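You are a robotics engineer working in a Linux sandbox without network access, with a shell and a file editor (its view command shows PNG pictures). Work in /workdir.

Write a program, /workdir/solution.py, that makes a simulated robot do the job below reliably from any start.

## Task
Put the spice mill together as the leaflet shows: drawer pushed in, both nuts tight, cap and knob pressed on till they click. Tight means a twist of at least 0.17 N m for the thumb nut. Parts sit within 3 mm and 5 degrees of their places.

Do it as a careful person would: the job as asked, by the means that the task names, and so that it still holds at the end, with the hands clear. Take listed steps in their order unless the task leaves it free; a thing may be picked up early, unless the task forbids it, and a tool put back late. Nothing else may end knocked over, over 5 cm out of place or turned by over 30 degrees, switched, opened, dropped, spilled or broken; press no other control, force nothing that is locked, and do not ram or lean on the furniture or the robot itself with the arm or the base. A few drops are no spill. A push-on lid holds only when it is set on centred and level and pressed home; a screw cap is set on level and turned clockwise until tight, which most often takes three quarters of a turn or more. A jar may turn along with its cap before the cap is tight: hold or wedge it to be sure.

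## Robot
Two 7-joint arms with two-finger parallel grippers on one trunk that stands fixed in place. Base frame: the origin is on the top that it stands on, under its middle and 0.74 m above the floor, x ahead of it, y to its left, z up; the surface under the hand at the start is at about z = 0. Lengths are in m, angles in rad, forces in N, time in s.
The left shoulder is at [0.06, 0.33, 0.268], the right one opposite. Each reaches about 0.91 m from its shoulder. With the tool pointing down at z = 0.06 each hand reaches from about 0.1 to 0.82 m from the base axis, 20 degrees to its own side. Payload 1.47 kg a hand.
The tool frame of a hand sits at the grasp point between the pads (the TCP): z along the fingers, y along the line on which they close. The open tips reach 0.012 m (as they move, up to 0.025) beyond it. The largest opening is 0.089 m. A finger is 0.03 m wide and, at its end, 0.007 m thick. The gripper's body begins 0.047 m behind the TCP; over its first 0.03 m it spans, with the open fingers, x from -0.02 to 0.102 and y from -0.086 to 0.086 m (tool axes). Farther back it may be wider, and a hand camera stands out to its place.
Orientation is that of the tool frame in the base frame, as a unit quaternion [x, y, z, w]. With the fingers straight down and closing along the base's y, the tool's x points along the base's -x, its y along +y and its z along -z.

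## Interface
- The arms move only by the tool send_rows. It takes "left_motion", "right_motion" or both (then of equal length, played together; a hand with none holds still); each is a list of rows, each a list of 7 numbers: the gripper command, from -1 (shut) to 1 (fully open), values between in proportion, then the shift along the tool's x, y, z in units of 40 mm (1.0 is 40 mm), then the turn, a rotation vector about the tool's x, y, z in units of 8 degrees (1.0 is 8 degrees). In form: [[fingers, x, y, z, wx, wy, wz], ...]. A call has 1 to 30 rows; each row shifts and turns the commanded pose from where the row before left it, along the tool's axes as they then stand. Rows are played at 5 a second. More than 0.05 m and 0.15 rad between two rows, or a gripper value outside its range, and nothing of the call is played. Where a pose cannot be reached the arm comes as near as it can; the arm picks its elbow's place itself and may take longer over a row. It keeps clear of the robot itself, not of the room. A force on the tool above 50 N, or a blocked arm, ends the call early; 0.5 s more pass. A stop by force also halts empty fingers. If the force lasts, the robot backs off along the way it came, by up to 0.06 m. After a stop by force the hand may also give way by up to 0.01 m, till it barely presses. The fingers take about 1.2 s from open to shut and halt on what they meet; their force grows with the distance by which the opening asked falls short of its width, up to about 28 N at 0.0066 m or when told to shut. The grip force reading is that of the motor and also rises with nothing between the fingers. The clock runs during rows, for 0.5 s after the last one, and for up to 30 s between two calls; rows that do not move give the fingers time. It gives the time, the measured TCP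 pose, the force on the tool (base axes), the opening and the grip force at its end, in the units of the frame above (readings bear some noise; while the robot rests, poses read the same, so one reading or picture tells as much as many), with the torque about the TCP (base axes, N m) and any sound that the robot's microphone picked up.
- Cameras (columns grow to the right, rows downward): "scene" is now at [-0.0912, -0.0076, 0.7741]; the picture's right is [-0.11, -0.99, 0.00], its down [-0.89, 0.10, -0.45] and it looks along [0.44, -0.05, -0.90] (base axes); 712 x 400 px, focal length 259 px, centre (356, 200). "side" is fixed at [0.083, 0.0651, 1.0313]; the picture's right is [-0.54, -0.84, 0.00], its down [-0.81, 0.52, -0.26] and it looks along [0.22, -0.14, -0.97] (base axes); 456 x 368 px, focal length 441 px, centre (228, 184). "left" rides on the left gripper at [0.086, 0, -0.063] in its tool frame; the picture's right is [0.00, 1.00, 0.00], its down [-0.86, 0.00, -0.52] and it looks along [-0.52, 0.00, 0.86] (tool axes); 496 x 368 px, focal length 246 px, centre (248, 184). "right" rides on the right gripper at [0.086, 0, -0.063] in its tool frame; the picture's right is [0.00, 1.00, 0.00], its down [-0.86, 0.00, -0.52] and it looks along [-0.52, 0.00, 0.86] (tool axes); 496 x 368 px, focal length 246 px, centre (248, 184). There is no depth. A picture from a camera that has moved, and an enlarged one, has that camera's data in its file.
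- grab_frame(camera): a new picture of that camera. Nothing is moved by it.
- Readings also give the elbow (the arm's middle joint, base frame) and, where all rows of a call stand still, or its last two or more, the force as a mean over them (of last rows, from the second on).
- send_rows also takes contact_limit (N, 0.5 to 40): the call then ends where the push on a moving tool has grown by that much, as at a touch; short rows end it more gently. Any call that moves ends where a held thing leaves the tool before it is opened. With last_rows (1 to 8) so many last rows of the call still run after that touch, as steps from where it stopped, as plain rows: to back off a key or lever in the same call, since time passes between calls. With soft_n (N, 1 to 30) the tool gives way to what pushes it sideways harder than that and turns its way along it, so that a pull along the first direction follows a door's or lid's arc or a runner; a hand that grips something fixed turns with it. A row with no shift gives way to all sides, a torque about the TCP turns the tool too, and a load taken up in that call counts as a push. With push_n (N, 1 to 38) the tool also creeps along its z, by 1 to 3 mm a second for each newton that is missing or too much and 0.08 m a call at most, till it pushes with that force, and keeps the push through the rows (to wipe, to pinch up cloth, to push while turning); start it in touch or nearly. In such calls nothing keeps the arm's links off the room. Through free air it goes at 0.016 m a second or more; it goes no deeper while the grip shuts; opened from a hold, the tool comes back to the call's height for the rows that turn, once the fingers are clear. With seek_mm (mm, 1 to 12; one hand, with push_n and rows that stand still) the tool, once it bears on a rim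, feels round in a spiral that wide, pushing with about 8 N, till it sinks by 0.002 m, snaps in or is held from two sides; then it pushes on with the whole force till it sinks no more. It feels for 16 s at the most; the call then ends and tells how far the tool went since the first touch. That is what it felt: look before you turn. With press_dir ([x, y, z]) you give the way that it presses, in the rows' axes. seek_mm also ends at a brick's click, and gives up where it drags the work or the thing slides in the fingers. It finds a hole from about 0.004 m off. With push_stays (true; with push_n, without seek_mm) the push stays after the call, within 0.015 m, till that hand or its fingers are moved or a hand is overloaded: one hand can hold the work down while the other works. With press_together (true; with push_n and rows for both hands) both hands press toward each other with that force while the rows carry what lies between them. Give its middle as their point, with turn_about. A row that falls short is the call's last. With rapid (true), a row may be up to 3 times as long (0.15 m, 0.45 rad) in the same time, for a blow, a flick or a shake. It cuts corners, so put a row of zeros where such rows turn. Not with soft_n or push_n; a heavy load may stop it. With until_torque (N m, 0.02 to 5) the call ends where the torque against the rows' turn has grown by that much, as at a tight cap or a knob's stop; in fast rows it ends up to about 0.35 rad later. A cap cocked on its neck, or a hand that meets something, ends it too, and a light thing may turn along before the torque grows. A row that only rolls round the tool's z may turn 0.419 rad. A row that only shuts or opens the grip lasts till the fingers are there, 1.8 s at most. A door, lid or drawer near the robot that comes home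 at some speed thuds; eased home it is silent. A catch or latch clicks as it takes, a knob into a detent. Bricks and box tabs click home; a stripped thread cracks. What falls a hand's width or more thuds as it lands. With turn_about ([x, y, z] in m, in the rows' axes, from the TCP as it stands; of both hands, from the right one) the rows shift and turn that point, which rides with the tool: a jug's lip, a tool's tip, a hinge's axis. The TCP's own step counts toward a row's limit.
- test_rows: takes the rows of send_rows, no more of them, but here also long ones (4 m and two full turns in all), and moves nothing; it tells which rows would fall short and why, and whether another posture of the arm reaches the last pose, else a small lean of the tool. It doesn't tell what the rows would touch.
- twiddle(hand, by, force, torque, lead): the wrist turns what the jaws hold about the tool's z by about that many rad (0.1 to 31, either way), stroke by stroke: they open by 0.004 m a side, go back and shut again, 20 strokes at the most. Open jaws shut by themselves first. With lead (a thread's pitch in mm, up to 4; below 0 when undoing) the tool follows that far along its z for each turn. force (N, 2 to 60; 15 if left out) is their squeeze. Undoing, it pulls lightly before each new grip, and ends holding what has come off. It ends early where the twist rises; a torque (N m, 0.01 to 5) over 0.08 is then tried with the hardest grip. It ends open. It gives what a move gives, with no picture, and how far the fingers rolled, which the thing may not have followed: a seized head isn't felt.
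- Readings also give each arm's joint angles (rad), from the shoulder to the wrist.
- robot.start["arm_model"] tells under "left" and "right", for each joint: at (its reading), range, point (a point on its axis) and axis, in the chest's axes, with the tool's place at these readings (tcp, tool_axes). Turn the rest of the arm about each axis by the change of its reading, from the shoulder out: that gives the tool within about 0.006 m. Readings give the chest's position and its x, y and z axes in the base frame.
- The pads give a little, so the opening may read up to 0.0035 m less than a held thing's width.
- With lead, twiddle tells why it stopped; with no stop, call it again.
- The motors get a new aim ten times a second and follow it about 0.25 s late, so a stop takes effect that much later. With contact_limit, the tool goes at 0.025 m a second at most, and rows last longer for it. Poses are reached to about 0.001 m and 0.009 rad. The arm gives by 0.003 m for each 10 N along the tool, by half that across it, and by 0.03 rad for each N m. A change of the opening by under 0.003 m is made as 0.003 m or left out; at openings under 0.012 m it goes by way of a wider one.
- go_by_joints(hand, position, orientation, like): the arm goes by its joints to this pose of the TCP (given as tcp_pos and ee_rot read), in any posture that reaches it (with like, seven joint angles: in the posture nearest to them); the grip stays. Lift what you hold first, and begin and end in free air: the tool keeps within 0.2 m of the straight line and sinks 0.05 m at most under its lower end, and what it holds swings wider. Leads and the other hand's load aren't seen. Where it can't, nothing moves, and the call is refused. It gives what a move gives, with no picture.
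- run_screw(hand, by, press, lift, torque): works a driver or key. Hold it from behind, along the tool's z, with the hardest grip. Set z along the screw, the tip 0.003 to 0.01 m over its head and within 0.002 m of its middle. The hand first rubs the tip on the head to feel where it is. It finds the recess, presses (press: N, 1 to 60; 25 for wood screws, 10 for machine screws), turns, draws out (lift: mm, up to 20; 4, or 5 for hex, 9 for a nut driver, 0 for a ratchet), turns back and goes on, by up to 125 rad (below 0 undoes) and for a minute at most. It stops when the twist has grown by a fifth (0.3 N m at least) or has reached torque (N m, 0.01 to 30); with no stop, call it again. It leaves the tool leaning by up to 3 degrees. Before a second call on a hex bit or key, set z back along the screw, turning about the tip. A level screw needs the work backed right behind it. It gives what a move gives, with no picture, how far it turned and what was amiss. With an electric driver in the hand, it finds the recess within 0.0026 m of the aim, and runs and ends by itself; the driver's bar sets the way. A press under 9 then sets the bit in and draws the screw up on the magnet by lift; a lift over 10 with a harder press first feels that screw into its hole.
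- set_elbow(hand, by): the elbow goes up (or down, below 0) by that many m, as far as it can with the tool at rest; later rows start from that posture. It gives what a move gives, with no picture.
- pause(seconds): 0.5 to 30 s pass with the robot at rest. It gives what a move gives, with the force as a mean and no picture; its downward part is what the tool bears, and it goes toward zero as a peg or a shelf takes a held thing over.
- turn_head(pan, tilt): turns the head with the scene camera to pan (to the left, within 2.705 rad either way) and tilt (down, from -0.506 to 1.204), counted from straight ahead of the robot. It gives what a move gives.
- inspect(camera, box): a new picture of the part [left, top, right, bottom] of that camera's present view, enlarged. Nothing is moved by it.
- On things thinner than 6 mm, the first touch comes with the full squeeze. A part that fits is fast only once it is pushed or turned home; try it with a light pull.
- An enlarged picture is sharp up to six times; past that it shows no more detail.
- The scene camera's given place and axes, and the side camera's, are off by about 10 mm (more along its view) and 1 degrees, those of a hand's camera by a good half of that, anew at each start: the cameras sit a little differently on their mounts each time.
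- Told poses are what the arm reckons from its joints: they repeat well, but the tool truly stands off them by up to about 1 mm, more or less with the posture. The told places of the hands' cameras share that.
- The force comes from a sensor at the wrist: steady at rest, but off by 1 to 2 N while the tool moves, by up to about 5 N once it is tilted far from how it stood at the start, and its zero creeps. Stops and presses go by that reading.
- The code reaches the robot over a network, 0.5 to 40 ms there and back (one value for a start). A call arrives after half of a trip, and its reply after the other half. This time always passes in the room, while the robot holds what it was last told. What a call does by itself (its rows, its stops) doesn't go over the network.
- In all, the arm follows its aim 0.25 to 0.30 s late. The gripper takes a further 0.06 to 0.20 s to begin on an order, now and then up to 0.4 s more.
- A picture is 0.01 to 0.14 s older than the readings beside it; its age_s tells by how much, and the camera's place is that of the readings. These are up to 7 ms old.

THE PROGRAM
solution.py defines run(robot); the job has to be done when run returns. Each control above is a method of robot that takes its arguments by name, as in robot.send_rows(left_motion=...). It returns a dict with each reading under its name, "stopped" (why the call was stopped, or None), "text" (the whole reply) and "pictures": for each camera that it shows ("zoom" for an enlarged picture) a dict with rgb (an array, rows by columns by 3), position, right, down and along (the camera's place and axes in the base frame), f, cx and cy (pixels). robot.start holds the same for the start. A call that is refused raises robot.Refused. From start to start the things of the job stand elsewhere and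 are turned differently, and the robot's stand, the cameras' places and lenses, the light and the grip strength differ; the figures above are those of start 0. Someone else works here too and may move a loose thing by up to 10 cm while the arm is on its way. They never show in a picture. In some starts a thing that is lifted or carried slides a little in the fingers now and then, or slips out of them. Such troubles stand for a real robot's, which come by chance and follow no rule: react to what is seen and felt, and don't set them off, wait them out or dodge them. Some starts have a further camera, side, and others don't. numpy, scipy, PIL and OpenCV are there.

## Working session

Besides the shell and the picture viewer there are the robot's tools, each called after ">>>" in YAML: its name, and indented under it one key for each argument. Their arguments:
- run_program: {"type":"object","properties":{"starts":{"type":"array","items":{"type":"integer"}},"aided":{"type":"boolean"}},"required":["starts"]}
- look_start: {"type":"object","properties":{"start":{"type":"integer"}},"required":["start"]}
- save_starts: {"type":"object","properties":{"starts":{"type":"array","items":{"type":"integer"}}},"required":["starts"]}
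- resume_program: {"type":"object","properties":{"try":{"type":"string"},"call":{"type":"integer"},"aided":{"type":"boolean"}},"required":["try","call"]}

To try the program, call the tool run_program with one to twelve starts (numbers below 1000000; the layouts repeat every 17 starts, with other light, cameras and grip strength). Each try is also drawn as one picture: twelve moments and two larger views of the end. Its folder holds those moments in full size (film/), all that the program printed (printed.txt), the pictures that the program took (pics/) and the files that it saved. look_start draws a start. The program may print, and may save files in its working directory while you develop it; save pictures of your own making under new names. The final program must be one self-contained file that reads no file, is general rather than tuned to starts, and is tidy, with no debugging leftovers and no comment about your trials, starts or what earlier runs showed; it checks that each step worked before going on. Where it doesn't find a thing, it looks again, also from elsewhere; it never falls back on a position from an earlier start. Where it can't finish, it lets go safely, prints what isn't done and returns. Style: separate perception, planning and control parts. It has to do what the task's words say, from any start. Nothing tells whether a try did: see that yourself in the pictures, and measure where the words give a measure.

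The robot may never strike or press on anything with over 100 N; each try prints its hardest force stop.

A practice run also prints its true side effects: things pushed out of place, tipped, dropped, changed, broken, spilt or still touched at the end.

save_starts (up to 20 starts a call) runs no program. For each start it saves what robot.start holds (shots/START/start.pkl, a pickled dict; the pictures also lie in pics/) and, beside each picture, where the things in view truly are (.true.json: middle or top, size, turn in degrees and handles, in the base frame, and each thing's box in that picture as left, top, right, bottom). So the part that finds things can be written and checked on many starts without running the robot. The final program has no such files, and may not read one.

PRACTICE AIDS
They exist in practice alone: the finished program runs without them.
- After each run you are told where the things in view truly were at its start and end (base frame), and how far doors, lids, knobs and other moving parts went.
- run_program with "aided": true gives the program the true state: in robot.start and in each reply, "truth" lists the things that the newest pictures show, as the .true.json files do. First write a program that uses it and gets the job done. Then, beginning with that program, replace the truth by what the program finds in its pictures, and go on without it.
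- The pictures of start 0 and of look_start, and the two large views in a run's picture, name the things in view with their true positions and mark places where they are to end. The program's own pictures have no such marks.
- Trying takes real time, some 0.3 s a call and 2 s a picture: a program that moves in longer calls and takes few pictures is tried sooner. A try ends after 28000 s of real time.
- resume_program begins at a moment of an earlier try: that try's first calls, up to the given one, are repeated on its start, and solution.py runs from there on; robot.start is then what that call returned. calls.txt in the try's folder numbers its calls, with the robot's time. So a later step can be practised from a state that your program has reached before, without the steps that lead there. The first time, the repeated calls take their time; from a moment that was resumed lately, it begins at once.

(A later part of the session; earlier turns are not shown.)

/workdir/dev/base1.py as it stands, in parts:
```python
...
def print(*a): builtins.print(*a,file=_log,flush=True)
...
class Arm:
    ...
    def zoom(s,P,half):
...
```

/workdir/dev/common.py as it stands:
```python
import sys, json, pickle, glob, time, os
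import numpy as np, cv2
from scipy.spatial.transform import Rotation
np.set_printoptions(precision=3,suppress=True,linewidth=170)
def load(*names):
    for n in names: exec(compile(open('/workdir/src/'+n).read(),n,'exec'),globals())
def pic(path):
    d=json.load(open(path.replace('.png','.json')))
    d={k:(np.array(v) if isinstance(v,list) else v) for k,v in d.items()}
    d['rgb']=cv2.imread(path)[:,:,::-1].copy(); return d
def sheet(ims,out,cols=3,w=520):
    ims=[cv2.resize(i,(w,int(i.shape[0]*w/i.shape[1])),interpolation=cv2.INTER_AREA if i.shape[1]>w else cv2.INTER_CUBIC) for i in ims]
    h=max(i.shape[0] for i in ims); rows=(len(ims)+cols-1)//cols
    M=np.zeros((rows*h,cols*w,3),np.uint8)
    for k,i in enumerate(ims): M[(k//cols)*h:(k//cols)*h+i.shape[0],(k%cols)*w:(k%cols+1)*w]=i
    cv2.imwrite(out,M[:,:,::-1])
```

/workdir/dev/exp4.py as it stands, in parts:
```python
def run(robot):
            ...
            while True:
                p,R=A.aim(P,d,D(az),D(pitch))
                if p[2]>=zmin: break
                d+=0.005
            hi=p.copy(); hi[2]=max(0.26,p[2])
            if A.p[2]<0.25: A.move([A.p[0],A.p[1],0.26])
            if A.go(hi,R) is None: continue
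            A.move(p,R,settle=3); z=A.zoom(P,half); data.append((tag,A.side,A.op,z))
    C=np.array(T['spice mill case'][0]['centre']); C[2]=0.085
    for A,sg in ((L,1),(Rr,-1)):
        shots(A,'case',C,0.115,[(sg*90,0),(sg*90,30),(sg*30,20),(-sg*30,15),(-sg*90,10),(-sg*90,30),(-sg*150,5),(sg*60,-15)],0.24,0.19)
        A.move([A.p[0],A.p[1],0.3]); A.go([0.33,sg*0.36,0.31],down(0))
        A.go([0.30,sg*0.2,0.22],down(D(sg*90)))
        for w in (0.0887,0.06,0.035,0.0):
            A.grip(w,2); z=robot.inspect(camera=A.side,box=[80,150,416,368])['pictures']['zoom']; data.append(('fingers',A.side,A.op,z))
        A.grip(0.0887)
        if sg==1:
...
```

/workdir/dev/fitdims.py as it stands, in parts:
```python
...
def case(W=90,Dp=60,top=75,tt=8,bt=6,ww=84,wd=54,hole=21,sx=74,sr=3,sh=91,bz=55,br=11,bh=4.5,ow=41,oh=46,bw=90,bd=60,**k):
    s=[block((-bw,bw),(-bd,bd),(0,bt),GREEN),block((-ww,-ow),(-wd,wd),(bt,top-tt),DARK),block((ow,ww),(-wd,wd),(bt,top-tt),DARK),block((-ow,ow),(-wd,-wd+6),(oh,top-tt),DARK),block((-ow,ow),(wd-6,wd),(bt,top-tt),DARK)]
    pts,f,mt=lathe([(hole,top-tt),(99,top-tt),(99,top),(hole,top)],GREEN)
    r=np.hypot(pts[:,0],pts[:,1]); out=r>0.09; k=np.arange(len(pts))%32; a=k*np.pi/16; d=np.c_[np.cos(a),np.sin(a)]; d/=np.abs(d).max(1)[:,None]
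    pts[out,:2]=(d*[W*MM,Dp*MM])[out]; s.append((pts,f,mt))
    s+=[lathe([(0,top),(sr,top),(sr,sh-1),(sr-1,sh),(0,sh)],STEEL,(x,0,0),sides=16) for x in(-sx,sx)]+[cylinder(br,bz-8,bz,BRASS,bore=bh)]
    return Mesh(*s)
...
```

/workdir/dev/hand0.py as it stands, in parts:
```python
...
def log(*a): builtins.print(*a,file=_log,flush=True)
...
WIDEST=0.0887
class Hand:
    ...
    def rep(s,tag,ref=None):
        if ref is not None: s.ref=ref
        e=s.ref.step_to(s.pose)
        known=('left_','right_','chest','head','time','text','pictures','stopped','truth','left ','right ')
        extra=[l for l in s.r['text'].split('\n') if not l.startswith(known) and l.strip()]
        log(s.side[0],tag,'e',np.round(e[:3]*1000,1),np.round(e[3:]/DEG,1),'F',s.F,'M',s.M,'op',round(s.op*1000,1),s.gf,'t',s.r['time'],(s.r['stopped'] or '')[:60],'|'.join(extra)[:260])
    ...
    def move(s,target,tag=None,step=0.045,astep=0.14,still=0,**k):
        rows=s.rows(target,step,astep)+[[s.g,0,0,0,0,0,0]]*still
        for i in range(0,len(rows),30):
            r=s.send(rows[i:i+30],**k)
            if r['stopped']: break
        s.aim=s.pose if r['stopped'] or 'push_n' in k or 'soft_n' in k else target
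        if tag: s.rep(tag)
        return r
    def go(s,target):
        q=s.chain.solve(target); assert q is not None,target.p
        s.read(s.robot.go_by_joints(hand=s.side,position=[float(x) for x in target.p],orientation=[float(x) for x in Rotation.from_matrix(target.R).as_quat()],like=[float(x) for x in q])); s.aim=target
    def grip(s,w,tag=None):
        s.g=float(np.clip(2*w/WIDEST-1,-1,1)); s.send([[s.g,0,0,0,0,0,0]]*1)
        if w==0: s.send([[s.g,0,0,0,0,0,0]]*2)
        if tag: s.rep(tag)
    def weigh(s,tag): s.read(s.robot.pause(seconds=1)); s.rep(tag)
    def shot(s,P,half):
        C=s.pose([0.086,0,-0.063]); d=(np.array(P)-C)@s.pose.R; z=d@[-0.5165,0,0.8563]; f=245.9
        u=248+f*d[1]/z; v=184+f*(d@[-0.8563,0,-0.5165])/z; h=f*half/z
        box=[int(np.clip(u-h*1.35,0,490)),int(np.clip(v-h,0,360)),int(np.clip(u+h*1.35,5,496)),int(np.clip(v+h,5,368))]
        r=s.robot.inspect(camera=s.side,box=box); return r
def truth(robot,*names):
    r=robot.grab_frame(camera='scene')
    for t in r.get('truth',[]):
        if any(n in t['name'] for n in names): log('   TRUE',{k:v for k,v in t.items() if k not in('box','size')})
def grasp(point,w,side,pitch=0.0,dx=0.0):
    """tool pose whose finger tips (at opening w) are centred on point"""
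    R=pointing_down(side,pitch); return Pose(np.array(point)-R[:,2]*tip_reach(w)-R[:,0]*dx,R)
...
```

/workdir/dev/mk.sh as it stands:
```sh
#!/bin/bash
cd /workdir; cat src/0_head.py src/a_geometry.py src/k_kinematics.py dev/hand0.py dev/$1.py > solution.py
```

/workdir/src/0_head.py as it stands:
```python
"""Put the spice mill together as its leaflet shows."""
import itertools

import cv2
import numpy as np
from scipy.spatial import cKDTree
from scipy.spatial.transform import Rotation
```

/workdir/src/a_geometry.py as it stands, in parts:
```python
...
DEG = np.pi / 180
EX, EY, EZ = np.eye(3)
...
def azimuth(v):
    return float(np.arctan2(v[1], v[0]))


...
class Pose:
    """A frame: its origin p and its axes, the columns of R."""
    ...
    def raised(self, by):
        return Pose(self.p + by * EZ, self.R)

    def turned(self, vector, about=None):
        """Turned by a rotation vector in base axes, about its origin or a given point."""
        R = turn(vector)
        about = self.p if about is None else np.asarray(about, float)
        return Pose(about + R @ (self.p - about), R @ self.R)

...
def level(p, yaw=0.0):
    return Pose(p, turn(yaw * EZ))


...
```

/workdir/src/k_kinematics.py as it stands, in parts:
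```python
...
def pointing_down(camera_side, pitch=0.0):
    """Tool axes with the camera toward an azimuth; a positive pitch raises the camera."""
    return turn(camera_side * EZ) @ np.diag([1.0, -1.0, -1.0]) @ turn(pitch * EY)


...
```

View /workdir/pics/leaf.png

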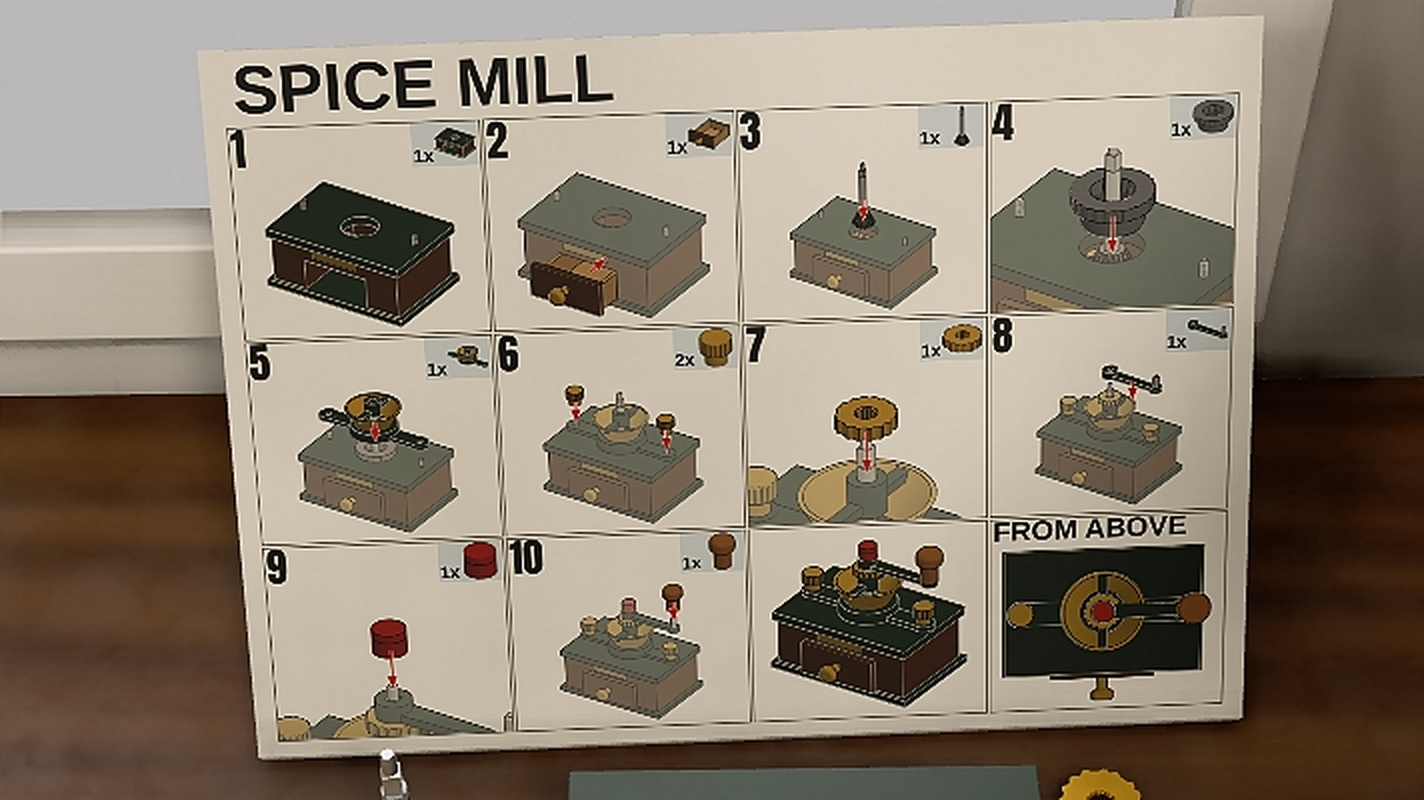

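```bash
cd /workdir
python3 - <<'EOF'
import json,glob,pickle,numpy as np
for s in range(17):
    T={}
    for f in glob.glob(f'shots/{s}/pics/*.true.json'):
        for t in json.load(open(f))['things']: T[t['name']]=t
    st=pickle.load(open(f'shots/{s}/start.pkl','rb'))
    print(s,*[f"{n.split()[-1]} {T[n]['centre'][:2]} {T[n]['yaw']:.0f}" for n in('spice mill case','spice mill board','spice mill leaflet')],'head',st['head pan, tilt'],np.round(st['pictures']['scene']['position'],2),'L',np.round(st['left_tcp_pos'],2),'R',np.round(st['right_tcp_pos'],2))
for f in ('runs/020_start0/pics/455_zoom.json',): print(json.load(open(f)))
import cv2
for f in sorted(glob.glob('runs/00[4-6]*/pics/*zoom.png'))[::9]: print(f,cv2.imread(f).shape,round(json.load(open(f.replace('png','json')))['f']))
EOF
```

```text
0 case [0.38, -0.03] -90 board [0.33, -0.03] -90 leaflet [0.609, -0.01] -88 head [-0.11, 1.108] [-0.09 -0.01  0.77] L [0.38 0.08 0.31] R [ 0.43 -0.33  0.31]
1 case [0.38, 0.02] -90 board [0.33, 0.02] -90 leaflet [0.607, 0.007] -90 head [-0.04, 1.059] [-0.09 -0.    0.78] L [0.35 0.18 0.33] R [ 0.38 -0.08  0.32]
2 case [0.333, -0.042] -91 board [0.283, -0.041] -91 leaflet [0.549, -0.074] -91 head [-0.211, 1.182] [-0.1  -0.01  0.77] L [0.38 0.11 0.34] R [ 0.33 -0.21  0.36]
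3 case [0.38, 0.02] -90 board [0.33, 0.02] -90 leaflet [0.61, 0.021] -91 head [-0.18, 1.159] [-0.1  -0.01  0.77] L [0.38 0.26 0.31] R [ 0.39 -0.06  0.3 ]
4 case [0.377, 0.014] -89 board [0.327, 0.013] -89 leaflet [0.614, 0.075] -90 head [-0.12, 1.059] [-0.09 -0.01  0.78] L [0.37 0.14 0.33] R [ 0.36 -0.16  0.33]
5 case [0.409, 0.046] -107 board [0.33, 0.04] -91 leaflet [0.61, 0.002] -90 head [-0.119, 1.08] [-0.09 -0.01  0.78] L [0.35 0.18 0.37] R [ 0.36 -0.15  0.31]
6 case [0.384, 0.045] -91 board [0.334, 0.045] -91 leaflet [0.6, 0.031] -92 head [-0.031, 1.075] [-0.09 -0.    0.78] L [0.38 0.26 0.34] R [ 0.53 -0.08  0.35]
7 case [0.373, 0.048] 14 board [0.33, 0.02] -90 leaflet [0.616, 0.036] -89 head [-0.017, 1.108] [-0.09 -0.    0.77] L [0.37 0.28 0.31] R [ 0.38 -0.1   0.35]
8 case [0.38, 0.012] -91 board [0.33, 0.013] -91 leaflet [0.597, 0.023] -89 head [0.002, 1.023] [-0.08  0.    0.78] L [0.4  0.23 0.3 ] R [ 0.39 -0.05  0.3 ]
9 case [0.381, 0.012] 102 board [0.328, 0.022] -89 leaflet [0.59, 0.051] -90 head [0.096, 1.079] [-0.09  0.01  0.78] L [0.39 0.25 0.32] R [ 0.39 -0.07  0.31]
10 case [0.365, 0.063] 88 board [0.321, 0.101] -94 leaflet [0.608, 0.082] -92 head [0.082, 1.086] [-0.09  0.01  0.78] L [0.32 0.23 0.39] R [ 0.46 -0.02  0.38]
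11 case [0.395, 0.071] -89 board [0.345, 0.07] -89 leaflet [0.605, 0.07] -90 head [0.19, 1.07] [-0.09  0.01  0.78] L [0.34 0.19 0.34] R [ 0.39 -0.05  0.3 ]
12 case [0.373, 0.044] -89 board [0.323, 0.044] -89 leaflet [0.606, 0.03] -88 head [-0.223, 1.112] [-0.09 -0.02  0.77] L [0.4  0.24 0.33] R [ 0.43 -0.33  0.33]
13 case [0.374, 0.038] -88 board [0.324, 0.036] -88 leaflet [0.611, 0.017] -89 head [-0.094, 1.056] [-0.09 -0.01  0.78] L [0.33 0.21 0.38] R [ 0.36 -0.14  0.31]
14 case [0.38, 0.02] -90 board [0.33, 0.02] -90 leaflet [0.6, 0.042] -93 head [0.01, 1.058] [-0.09  0.    0.78] L [0.35 0.17 0.34] R [ 0.38 -0.09  0.37]
15 case [0.313, -0.076] -11 board [0.28, -0.08] -90 leaflet [0.554, -0.117] -89 head [-0.201, 1.129] [-0.09 -0.01  0.77] L [0.46 0.02 0.33] R [ 0.55 -0.33  0.33]
16 case [0.38, 0.009] -88 board [0.33, 0.008] -88 leaflet [0.605, 0.02] -90 head [-0.038, 1.093] [-0.09 -0.    0.78] L [0.41 0.22 0.32] R [ 0.38 -0.11  0.3 ]
{'position': [0.2937, -0.2442, 0.1724], 'right': [-0.0032, 0.0007, 1.0], 'down': [0.8549, -0.5189, 0.0031], 'along': [0.5189, 0.8549, 0.001], 'f': 458.5, 'cx': 248.0, 'cy': 153.2, 'age_s': 0.042}
runs/004_start0/pics/003_zoom.png (400, 712, 3) 3078
runs/004_start0/pics/018_zoom.png (368, 496, 3) 1196
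runs/004_start0/pics/039_zoom.png (368, 496, 3) 1648
runs/005_start0/pics/036_zoom.png (368, 496, 3) 730
runs/006_start7/pics/011_zoom.png (368, 496, 3) 1584
```

```bash
cd /workdir; cat > dev/maps.py <<'EOF'
import json,glob,numpy as np,cv2,sys
def things(s):
    T={}
    for f in glob.glob(f'/workdir/shots/{s}/pics/*.true.json'):
        for t in json.load(open(f))['things']: T[(t['name'],tuple(t['centre']))]=t
    return list(T.values())
if __name__=='__main__':
  ims=[]
  for s in map(int,sys.argv[1:]):
    im=np.full((420,560,3),255,np.uint8); px=lambda p:(int(280-p[1]*550),int(400-p[0]*550))
    for c,r in(((0,0),.04),((.06,.33),.063),((.06,-.33),.063)): cv2.circle(im,px(c),int(r*550),(120,120,120),2)
    for t in things(s):
        a=np.radians(t['yaw']); R=np.array([[np.cos(a),-np.sin(a)],[np.sin(a),np.cos(a)]]); h=np.array(t['size'][:2])/2
        P=[px(np.array(t['centre'][:2])+R@(h*k)) for k in([-1,-1],[1,-1],[1,1],[-1,1])]
        cv2.polylines(im,[np.array(P)],True,(0,0,255) if t['tilt'] else (0,0,0),1)
        n=t['name'].split()[-1]
        if n in('case','drawer'): cv2.line(im,P[0],P[1],(0,160,0),3)
        if n not in('board','leaflet'): cv2.putText(im,n+(str(t['tilt']) if t['tilt'] else ''),px(t['centre']),0,.4,(200,0,0))
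    cv2.putText(im,str(s),(5,25),0,.9,(0,0,0),2); ims.append(im)
  while len(ims)%3: ims.append(ims[0]*0)
  cv2.imwrite('/workdir/pics/m.png',np.vstack([np.hstack(ims[i:i+3]) for i in range(0,len(ims),3)]))
EOF
python3 dev/maps.py 9 10 7 15 2 5
```

```text
(no output)
```

View /workdir/pics/m.png

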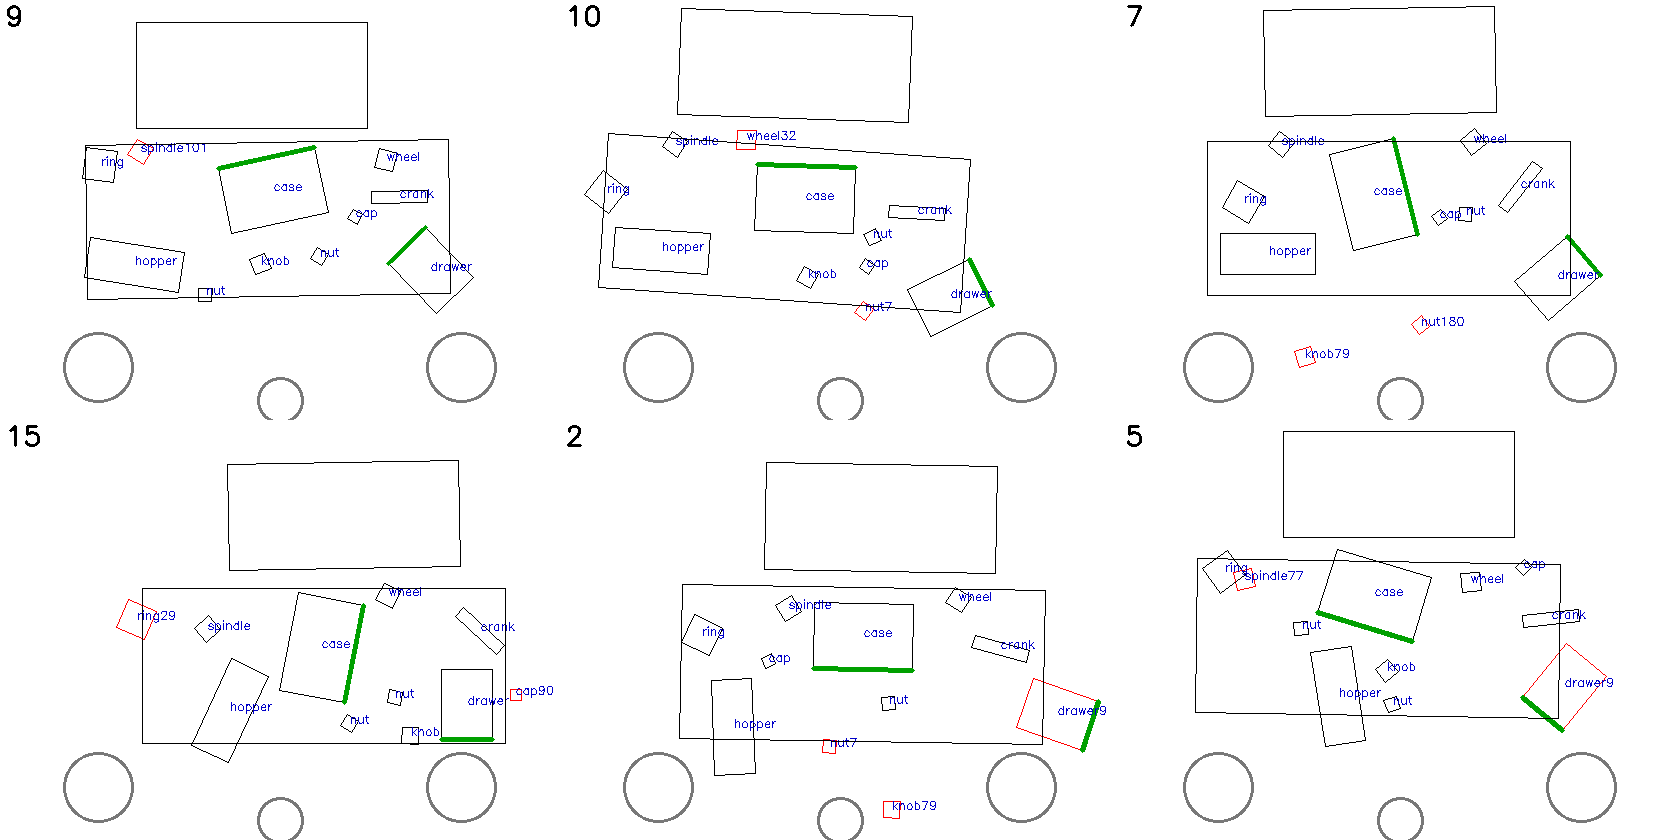

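```bash
cd /workdir; cat > dev/e10.py <<'EOF'
def run(robot):
    L,R=Hand(robot,'left'),Hand(robot,'right')
    inner=abs(robot.start['pictures']['scene']['f']-pickle.load(open('/workdir/shots/10/start.pkl','rb'))['pictures']['scene']['f'])>.01
    L.go(Pose([0.33,0.45,0.35],pointing_down(0))); C=level([.365,.063,.012],88*DEG); log('inner',inner)
    if inner: G=grasp([0,0,.068],.014,0); w=0.004
    else: G=grasp([0,.037,.067],.044,0); w=.052
    T=C*G; R.go(T.raised(.15)); R.grip(w); R.go(T.raised(.04)); R.ref=T; R.weigh('empty'); R.move(T,'in',contact_limit=3)
    R.grip(WIDEST if inner else 0,'grip'); truth(robot,'case')
    for z in(.002,.005,.012): R.move(T.raised(z),'lift',still=2)
    truth(robot,'case')
    for a in(-45,-90,-135,-178):
        R.ref=(C.turned(a*DEG*EZ)*G).raised(.012); R.move(R.ref,'turn',astep=.08)
    truth(robot,'case')
    R.move(R.ref.raised(-.016),'down',contact_limit=12); R.grip(w,'open'); R.move(R.aim.raised(.15)); truth(robot,'case')
EOF
dev/mk.sh e10
```

```text
(no output)
```

>>> run_program:
  starts: [10,27]
  aided: true

```text
start 10: the program ran to its end; ended at 36 s after 22 calls; force stops 0; side effects: none; picture: runs/022_start10/film.png
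truly, at the start (base frame, m): spice mill case middle [0.365, 0.063, 0.058], turned 88.0 degrees; mill drawer middle [0.186, -0.2, 0.033], turned 26.0 degrees; cone spindle middle [0.465, 0.3, 0.067], turned -33.0 degrees; burr ring middle [0.378, 0.425, 0.025], turned -129.0 degrees; mill hopper middle [0.271, 0.325, 0.038], turned -94.0 degrees; setting wheel middle [0.473, 0.17, 0.012], turned -91.0 degrees; mill crank middle [0.34, -0.14, 0.025], turned -94.0 degrees; thumb nut middle [0.296, -0.059, 0.023], turned -65.0 degrees; thumb nut middle [0.162, -0.044, 0.012], turned -128.0 degrees; spindle cap middle [0.243, -0.049, 0.02], turned 54.0 degrees; crank knob middle [0.223, 0.059, 0.032], turned -31.0 degrees; spice mill leaflet middle [0.608, 0.082, 0.133], turned -92.0 degrees; spice mill board middle [0.321, 0.101, 0.011], turned -94.0 degrees
truly, at the end (base frame, m): spice mill case middle [0.367, 0.063, 0.058], turned -90.0 degrees; mill drawer middle [0.186, -0.2, 0.033], turned 26.0 degrees; cone spindle middle [0.465, 0.3, 0.067], turned -33.0 degrees; burr ring middle [0.378, 0.425, 0.025], turned -129.0 degrees; mill hopper middle [0.271, 0.325, 0.038], turned -94.0 degrees; setting wheel middle [0.474, 0.17, 0.012], turned -91.0 degrees; mill crank middle [0.34, -0.14, 0.025], turned -94.0 degrees; thumb nut middle [0.296, -0.059, 0.023], turned -65.0 degrees; thumb nut middle [0.162, -0.044, 0.012], turned -128.0 degrees; spindle cap middle [0.243, -0.049, 0.02], turned 54.0 degrees; crank knob middle [0.223, 0.059, 0.032], turned -31.0 degrees; spice mill board middle [0.321, 0.101, 0.011], turned -94.0 degrees; spice mill leaflet middle [0.608, 0.082, 0.133], turned -92.0 degrees

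start 27: the program ran to its end; ended at 35 s after 21 calls; force stops 0; side effects: none; picture: runs/022_start27/film.png
truly, at the start (base frame, m): spice mill case middle [0.365, 0.064, 0.058], turned 88.0 degrees; mill drawer middle [0.186, -0.2, 0.033], turned 26.0 degrees; cone spindle middle [0.465, 0.3, 0.067], turned -33.0 degrees; burr ring middle [0.378, 0.426, 0.025], turned -129.0 degrees; mill hopper middle [0.271, 0.325, 0.038], turned -94.0 degrees; setting wheel middle [0.473, 0.17, 0.012], turned -91.0 degrees; mill crank middle [0.34, -0.14, 0.025], turned -94.0 degrees; thumb nut middle [0.296, -0.059, 0.023], turned -65.0 degrees; thumb nut middle [0.162, -0.044, 0.012], turned -128.0 degrees; spindle cap middle [0.243, -0.048, 0.02], turned 54.0 degrees; crank knob middle [0.223, 0.059, 0.032], turned -31.0 degrees; spice mill leaflet middle [0.608, 0.082, 0.133], turned -92.0 degrees; spice mill board middle [0.321, 0.102, 0.011], turned -94.0 degrees
truly, at the end (base frame, m): spice mill case middle [0.365, 0.063, 0.058], turned 88.0 degrees; mill drawer middle [0.186, -0.2, 0.033], turned 26.0 degrees; cone spindle middle [0.465, 0.3, 0.067], turned -33.0 degrees; burr ring middle [0.378, 0.426, 0.025], turned -129.0 degrees; mill hopper middle [0.271, 0.325, 0.038], turned -94.0 degrees; setting wheel middle [0.473, 0.17, 0.012], turned -91.0 degrees; mill crank middle [0.34, -0.14, 0.025], turned -94.0 degrees; thumb nut middle [0.296, -0.059, 0.023], turned -65.0 degrees; thumb nut middle [0.162, -0.044, 0.012], turned -128.0 degrees; spindle cap middle [0.243, -0.048, 0.02], turned 54.0 degrees; crank knob middle [0.223, 0.059, 0.032], turned -31.0 degrees; spice mill board middle [0.321, 0.102, 0.011], turned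 -94.0 degrees; spice mill leaflet middle [0.608, 0.082, 0.133], turned -92.0 degrees
```

```bash
cd /workdir; cut -c1-170 runs/022*/log.txt | sed 's/the force on the tool.*//'
```

```text
inner False
r empty e [ 0.1  0.  40. ] [-0.1  0.1  0.1] F [-0.1 -0.1 -0.1] M [ 0.01 -0.02  0.  ] op 52.1 0.1 t 10.0  
r in e [-0.  -0.2  0.1] [-0.2  0.1  0.1] F [ 0.3 -0.3  0.1] M [0.04 0.05 0.01] op 52.1 0.1 t 12.2  
r grip e [-0.1  0.2  0.4] [-0.1  0.1  0.3] F [0.5 0.3 0.4] M [ 0.03 -0.48  0.14] op 43.1 27.6 t 14.9  
   TRUE {'name': 'spice mill case', 'centre': [0.365, 0.063, 0.058], 'yaw': 88.0, 'tilt': 0, 'foot_top_z': [0.012, 0.103]}
r lift e [-0.1  0.2  0.4] [-0.2  0.1  0.2] F [ 1.5  1.9 -4.6] M [0.   0.19 0.38] op 43.1 27.1 t 16.2  
r lift e [-1.  -0.7  0.5] [-0.3  0.2  0.4] F [  0.9   1.5 -10.4] M [-0.18 -0.03  0.12] op 43.1 27.5 t 17.4  
r lift e [-0.8 -0.9  5.2] [-0.2  1.2 -0.1] F [  0.   -0.3 -16.2] M [ 0.05  0.57 -0.01] op 43.1 27.7 t 18.6  
   TRUE {'name': 'spice mill case', 'centre': [0.363, 0.062, 0.06], 'yaw': 88.0, 'tilt': 3, 'foot_top_z': [0.012, 0.108]}
r turn e [-0.2 -0.6 -0.6] [-0.3  0.   0.2] F [  0.   -0.1 -16.9] M [0.45 0.39 0.  ] op 43.1 27.6 t 22.2  
r turn e [ 0.6 -0.3 -0.1] [-0.2 -0.2  0.2] F [ -0.1   0.3 -16.7] M [ 0.55 -0.03  0.01] op 43.1 27.6 t 24.8  
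r turn e [0.2 0.1 0.2] [-0.3 -0.   0.1] F [ -0.1   0.2 -16.7] M [ 0.37 -0.44  0.01] op 43.1 27.8 t 27.4  
r turn e [ 0.7 -0.6  0.2] [-0.1 -0.1 -0. ] F [ -0.1  -0.2 -16.8] M [ 0.01 -0.56  0.01] op 43.1 27.9 t 30.4  
   TRUE {'name': 'spice mill case', 'centre': [0.366, 0.062, 0.067], 'yaw': -90.0, 'tilt': 2, 'foot_top_z': [0.018, 0.115]}
r down e [ 2.7  0.2 -9.5] [0.1 1.4 0.3] F [ 1.3 -3.6 -5.6] M [0.11 0.23 0.23] op 43.1 27.8 t 31.6  
r open e [  1.6  -1.4 -11.6] [0.2 0.2 0.3] F [0.1 0.1 0. ] M [-0.01  0.01  0.  ] op 52.1 0.0 t 34.5  
   TRUE {'name': 'spice mill case', 'centre': [0.367, 0.063, 0.058], 'yaw': -90.0, 'tilt': 0, 'foot_top_z': [0.012, 0.103]}
inner True
r empty e [ 0.4  0.1 40.1] [0.  0.  0.1] F [0.1 0.1 0. ] M [-0.01  0.01  0.01] op 4.4 0.1 t 11.7  
r in e [-0.3 -0.1 -0.2] [0.  0.  0.1] F [0.3 0.1 0.2] M [-0.02  0.03  0.01] op 4.4 0.0 t 13.9  
r grip e [-0.4 -0.5 -0.3] [ 0.2 -0.   0.1] F [0.3 0.2 0.2] M [-0.03  0.05  0.  ] op 88.7 0.1 t 15.9  
   TRUE {'name': 'spice mill case', 'centre': [0.365, 0.063, 0.058], 'yaw': 88.0, 'tilt': 0, 'foot_top_z': [0.012, 0.103]}
r lift e [-0.1 -0.7  1.7] [ 0.2 -0.   0.1] F [ 0.3  0.1 -0.1] M [-0.02  0.05 -0.01] op 88.7 0.1 t 17.1  
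r lift e [-0.4 -0.1  4.9] [ 0.2 -0.   0.1] F [0.1 0.2 0. ] M [-0.03  0.02  0.  ] op 88.7 0.1 t 18.3  
r lift e [ 0.2 -0.2 12.2] [ 0.2 -0.   0.1] F [0.1 0.1 0. ] M [-0.02  0.   -0.01] op 88.7 0.1 t 19.4  
   TRUE {'name': 'spice mill case', 'centre': [0.365, 0.063, 0.058], 'yaw': 88.0, 'tilt': 0, 'foot_top_z': [0.012, 0.103]}
r turn e [-0.3 -0.4 -0.3] [ 0.  -0.1  0.1] F [ 0.1 -0.1  0.1] M [ 0.01  0.02 -0.01] op 88.7 0.1 t 22.0  
r turn e [ 0.1  0.3 -0.3] [ 0.1 -0.1 -0.1] F [0.1 0.1 0.1] M [-0.02  0.01  0.  ] op 88.7 0.1 t 24.6  
r turn e [-0.2  0.3 -0.1] [ 0.1 -0.  -0. ] F [0.3 0.  0.1] M [0.01 0.03 0.  ] op 88.7 0.0 t 27.2  
r turn e [ 0.  -0.2 -0.1] [ 0.2  0.  -0. ] F [0.1 0.  0. ] M [0.   0.01 0.  ] op 88.7 0.1 t 29.7  
   TRUE {'name': 'spice mill case', 'centre': [0.365, 0.063, 0.058], 'yaw': 88.0, 'tilt': 0, 'foot_top_z': [0.012, 0.103]}
r down e [  0.3   0.  -14.6] [0.2 0.  0.2] F [0.3 0.1 2.1] M [-0.05  0.05  0.02] op 88.7 0.5 t 31.0  
r open e [ 8.4  2.5 -2.6] [ 0.9 -1.5 -0.3] F [-0.7 -1.1  2.2] M [0.03 0.02 0.01] op 4.1 0.2 t 34.0 stopped in row 1 (right hand): the held thing left the tool; 
   TRUE {'name': 'spice mill case', 'centre': [0.365, 0.063, 0.058], 'yaw': 88.0, 'tilt': 0, 'foot_top_z': [0.012, 0.103]}
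```

```bash
cd /workdir
python3 - <<'EOF'
import pickle,cv2,numpy as np,sys
sys.path.insert(0,'dev')
from common import sheet
ims=[]
for s in (2,10,15,12):
    p=pickle.load(open(f'shots/{s}/start.pkl','rb'))['pictures']['scene']; im=p['rgb'].copy()
    R=np.array([p['right'],p['down'],p['along']])
    def pr(P): q=R@(np.array(P)-p['position']); return (int(p['cx']+p['f']*q[0]/q[2]),int(p['cy']+p['f']*q[1]/q[2]))
    for y in(-.8,-.6,.6,.8): cv2.line(im,pr([-.1,y,0]),pr([.7,y,0]),(0,255,0) if abs(y)<.7 else (255,0,255))
    for x in(-.1,.7): cv2.line(im,pr([x,-.8,0]),pr([x,.8,0]),(0,255,255))
    ims.append(im)
sheet(ims,'pics/m.png',2,712)
EOF
```

```text
(no output)
```

View /workdir/pics/m.png

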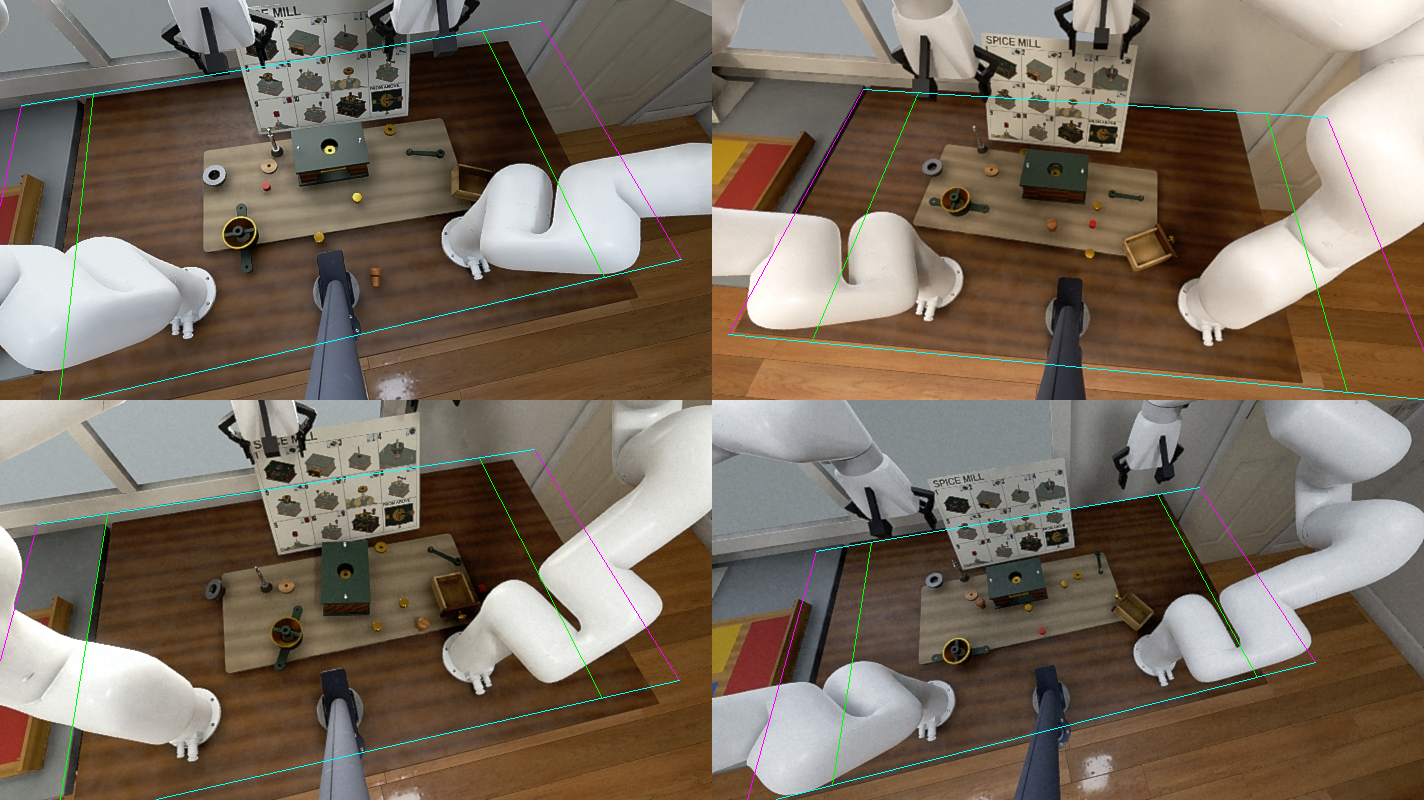

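```bash
cd /workdir; cat > dev/e11.py <<'EOF'
def run(robot):
    H={s:Hand(robot,s) for s in('left','right')}; D=[]; T={}
    def note(r):
        for t in r.get('truth',[]): T[(t['name'],round(t['centre'][0],2),round(t['centre'][1],2))]=t
    note(robot.start); case=[t for t in T.values() if 'case' in t['name']][0]['centre']
    park={s:Pose([.30,g*.46,.38],pointing_down(0)) for s,g in(('left',1),('right',-1))}
    for s in H: H[s].go(park[s])
    robot.turn_head(pan=0,tilt=1.12)
    def tiles(cam,xs,ys,w,h):
        out=[]
        for y in ys:
            row=[]
            for x in xs: r=robot.inspect(camera=cam,box=[x,y,x+w,y+h]); note(r); row.append(r['pictures']['zoom'])
            out.append(row)
        return out
    D.append(('head','scene',None,None,tiles('scene',(89,267,445),(100,200,),178,100)))
    for s,g in(('left',1),('right',-1)):
        h=H[s]; h.go(Pose([.40,g*.2,.38],pointing_down(0,8*DEG))); D.append(('survey',s,h.pose,h.op,tiles(s,(0,248),(0,184),248,184)))
        out=azimuth(np.array(case)-h.chain.points[0]); c=np.array([*case[:2],.07])
        for az,pitch in((0,-10),(100,25),(110,-12),(0,28),(-100,25),(-110,-12)):
            Rm=pointing_down(out+az*DEG,pitch*DEG); P=Pose(c-Rm@[-0.5165,0,0.8563]*.33-Rm@[.086,0,-.063],Rm)
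            try: h.go(P)
            except (AssertionError,robot.Refused) as e: log('skip',s,az,pitch,str(e)[:100]); continue
            D.append(('case',s,h.pose,h.op,h.shot(c,.105)['pictures']['zoom']))
        h.go(Pose([case[0]-.03,case[1]+g*.2,.24],pointing_down(g*90*DEG,0)))
        for w,box in((WIDEST,[100,170,396,368]),(.03,[148,170,348,318])):
            h.grip(w); D.append(('fingers',s,h.pose,h.op,robot.inspect(camera=s,box=box)['pictures']['zoom']))
        h.grip(WIDEST)
        h.go(Pose([.27,g*.08,.3],pointing_down(g*40*DEG,-20*DEG))); D.append(('mast',s,h.pose,h.op,robot.grab_frame(camera=s)['pictures'][s]))
        h.go(park[s])
    pickle.dump(([(t,s,None if p is None else (p.p,p.R),o,z) for t,s,p,o,z in D],list(T.values())),open('data.pkl','wb'))
EOF
dev/mk.sh e11; df -h /workdir | tail -1
```

```text
/dev/vda        252G  1.7G   80G   2% /
```

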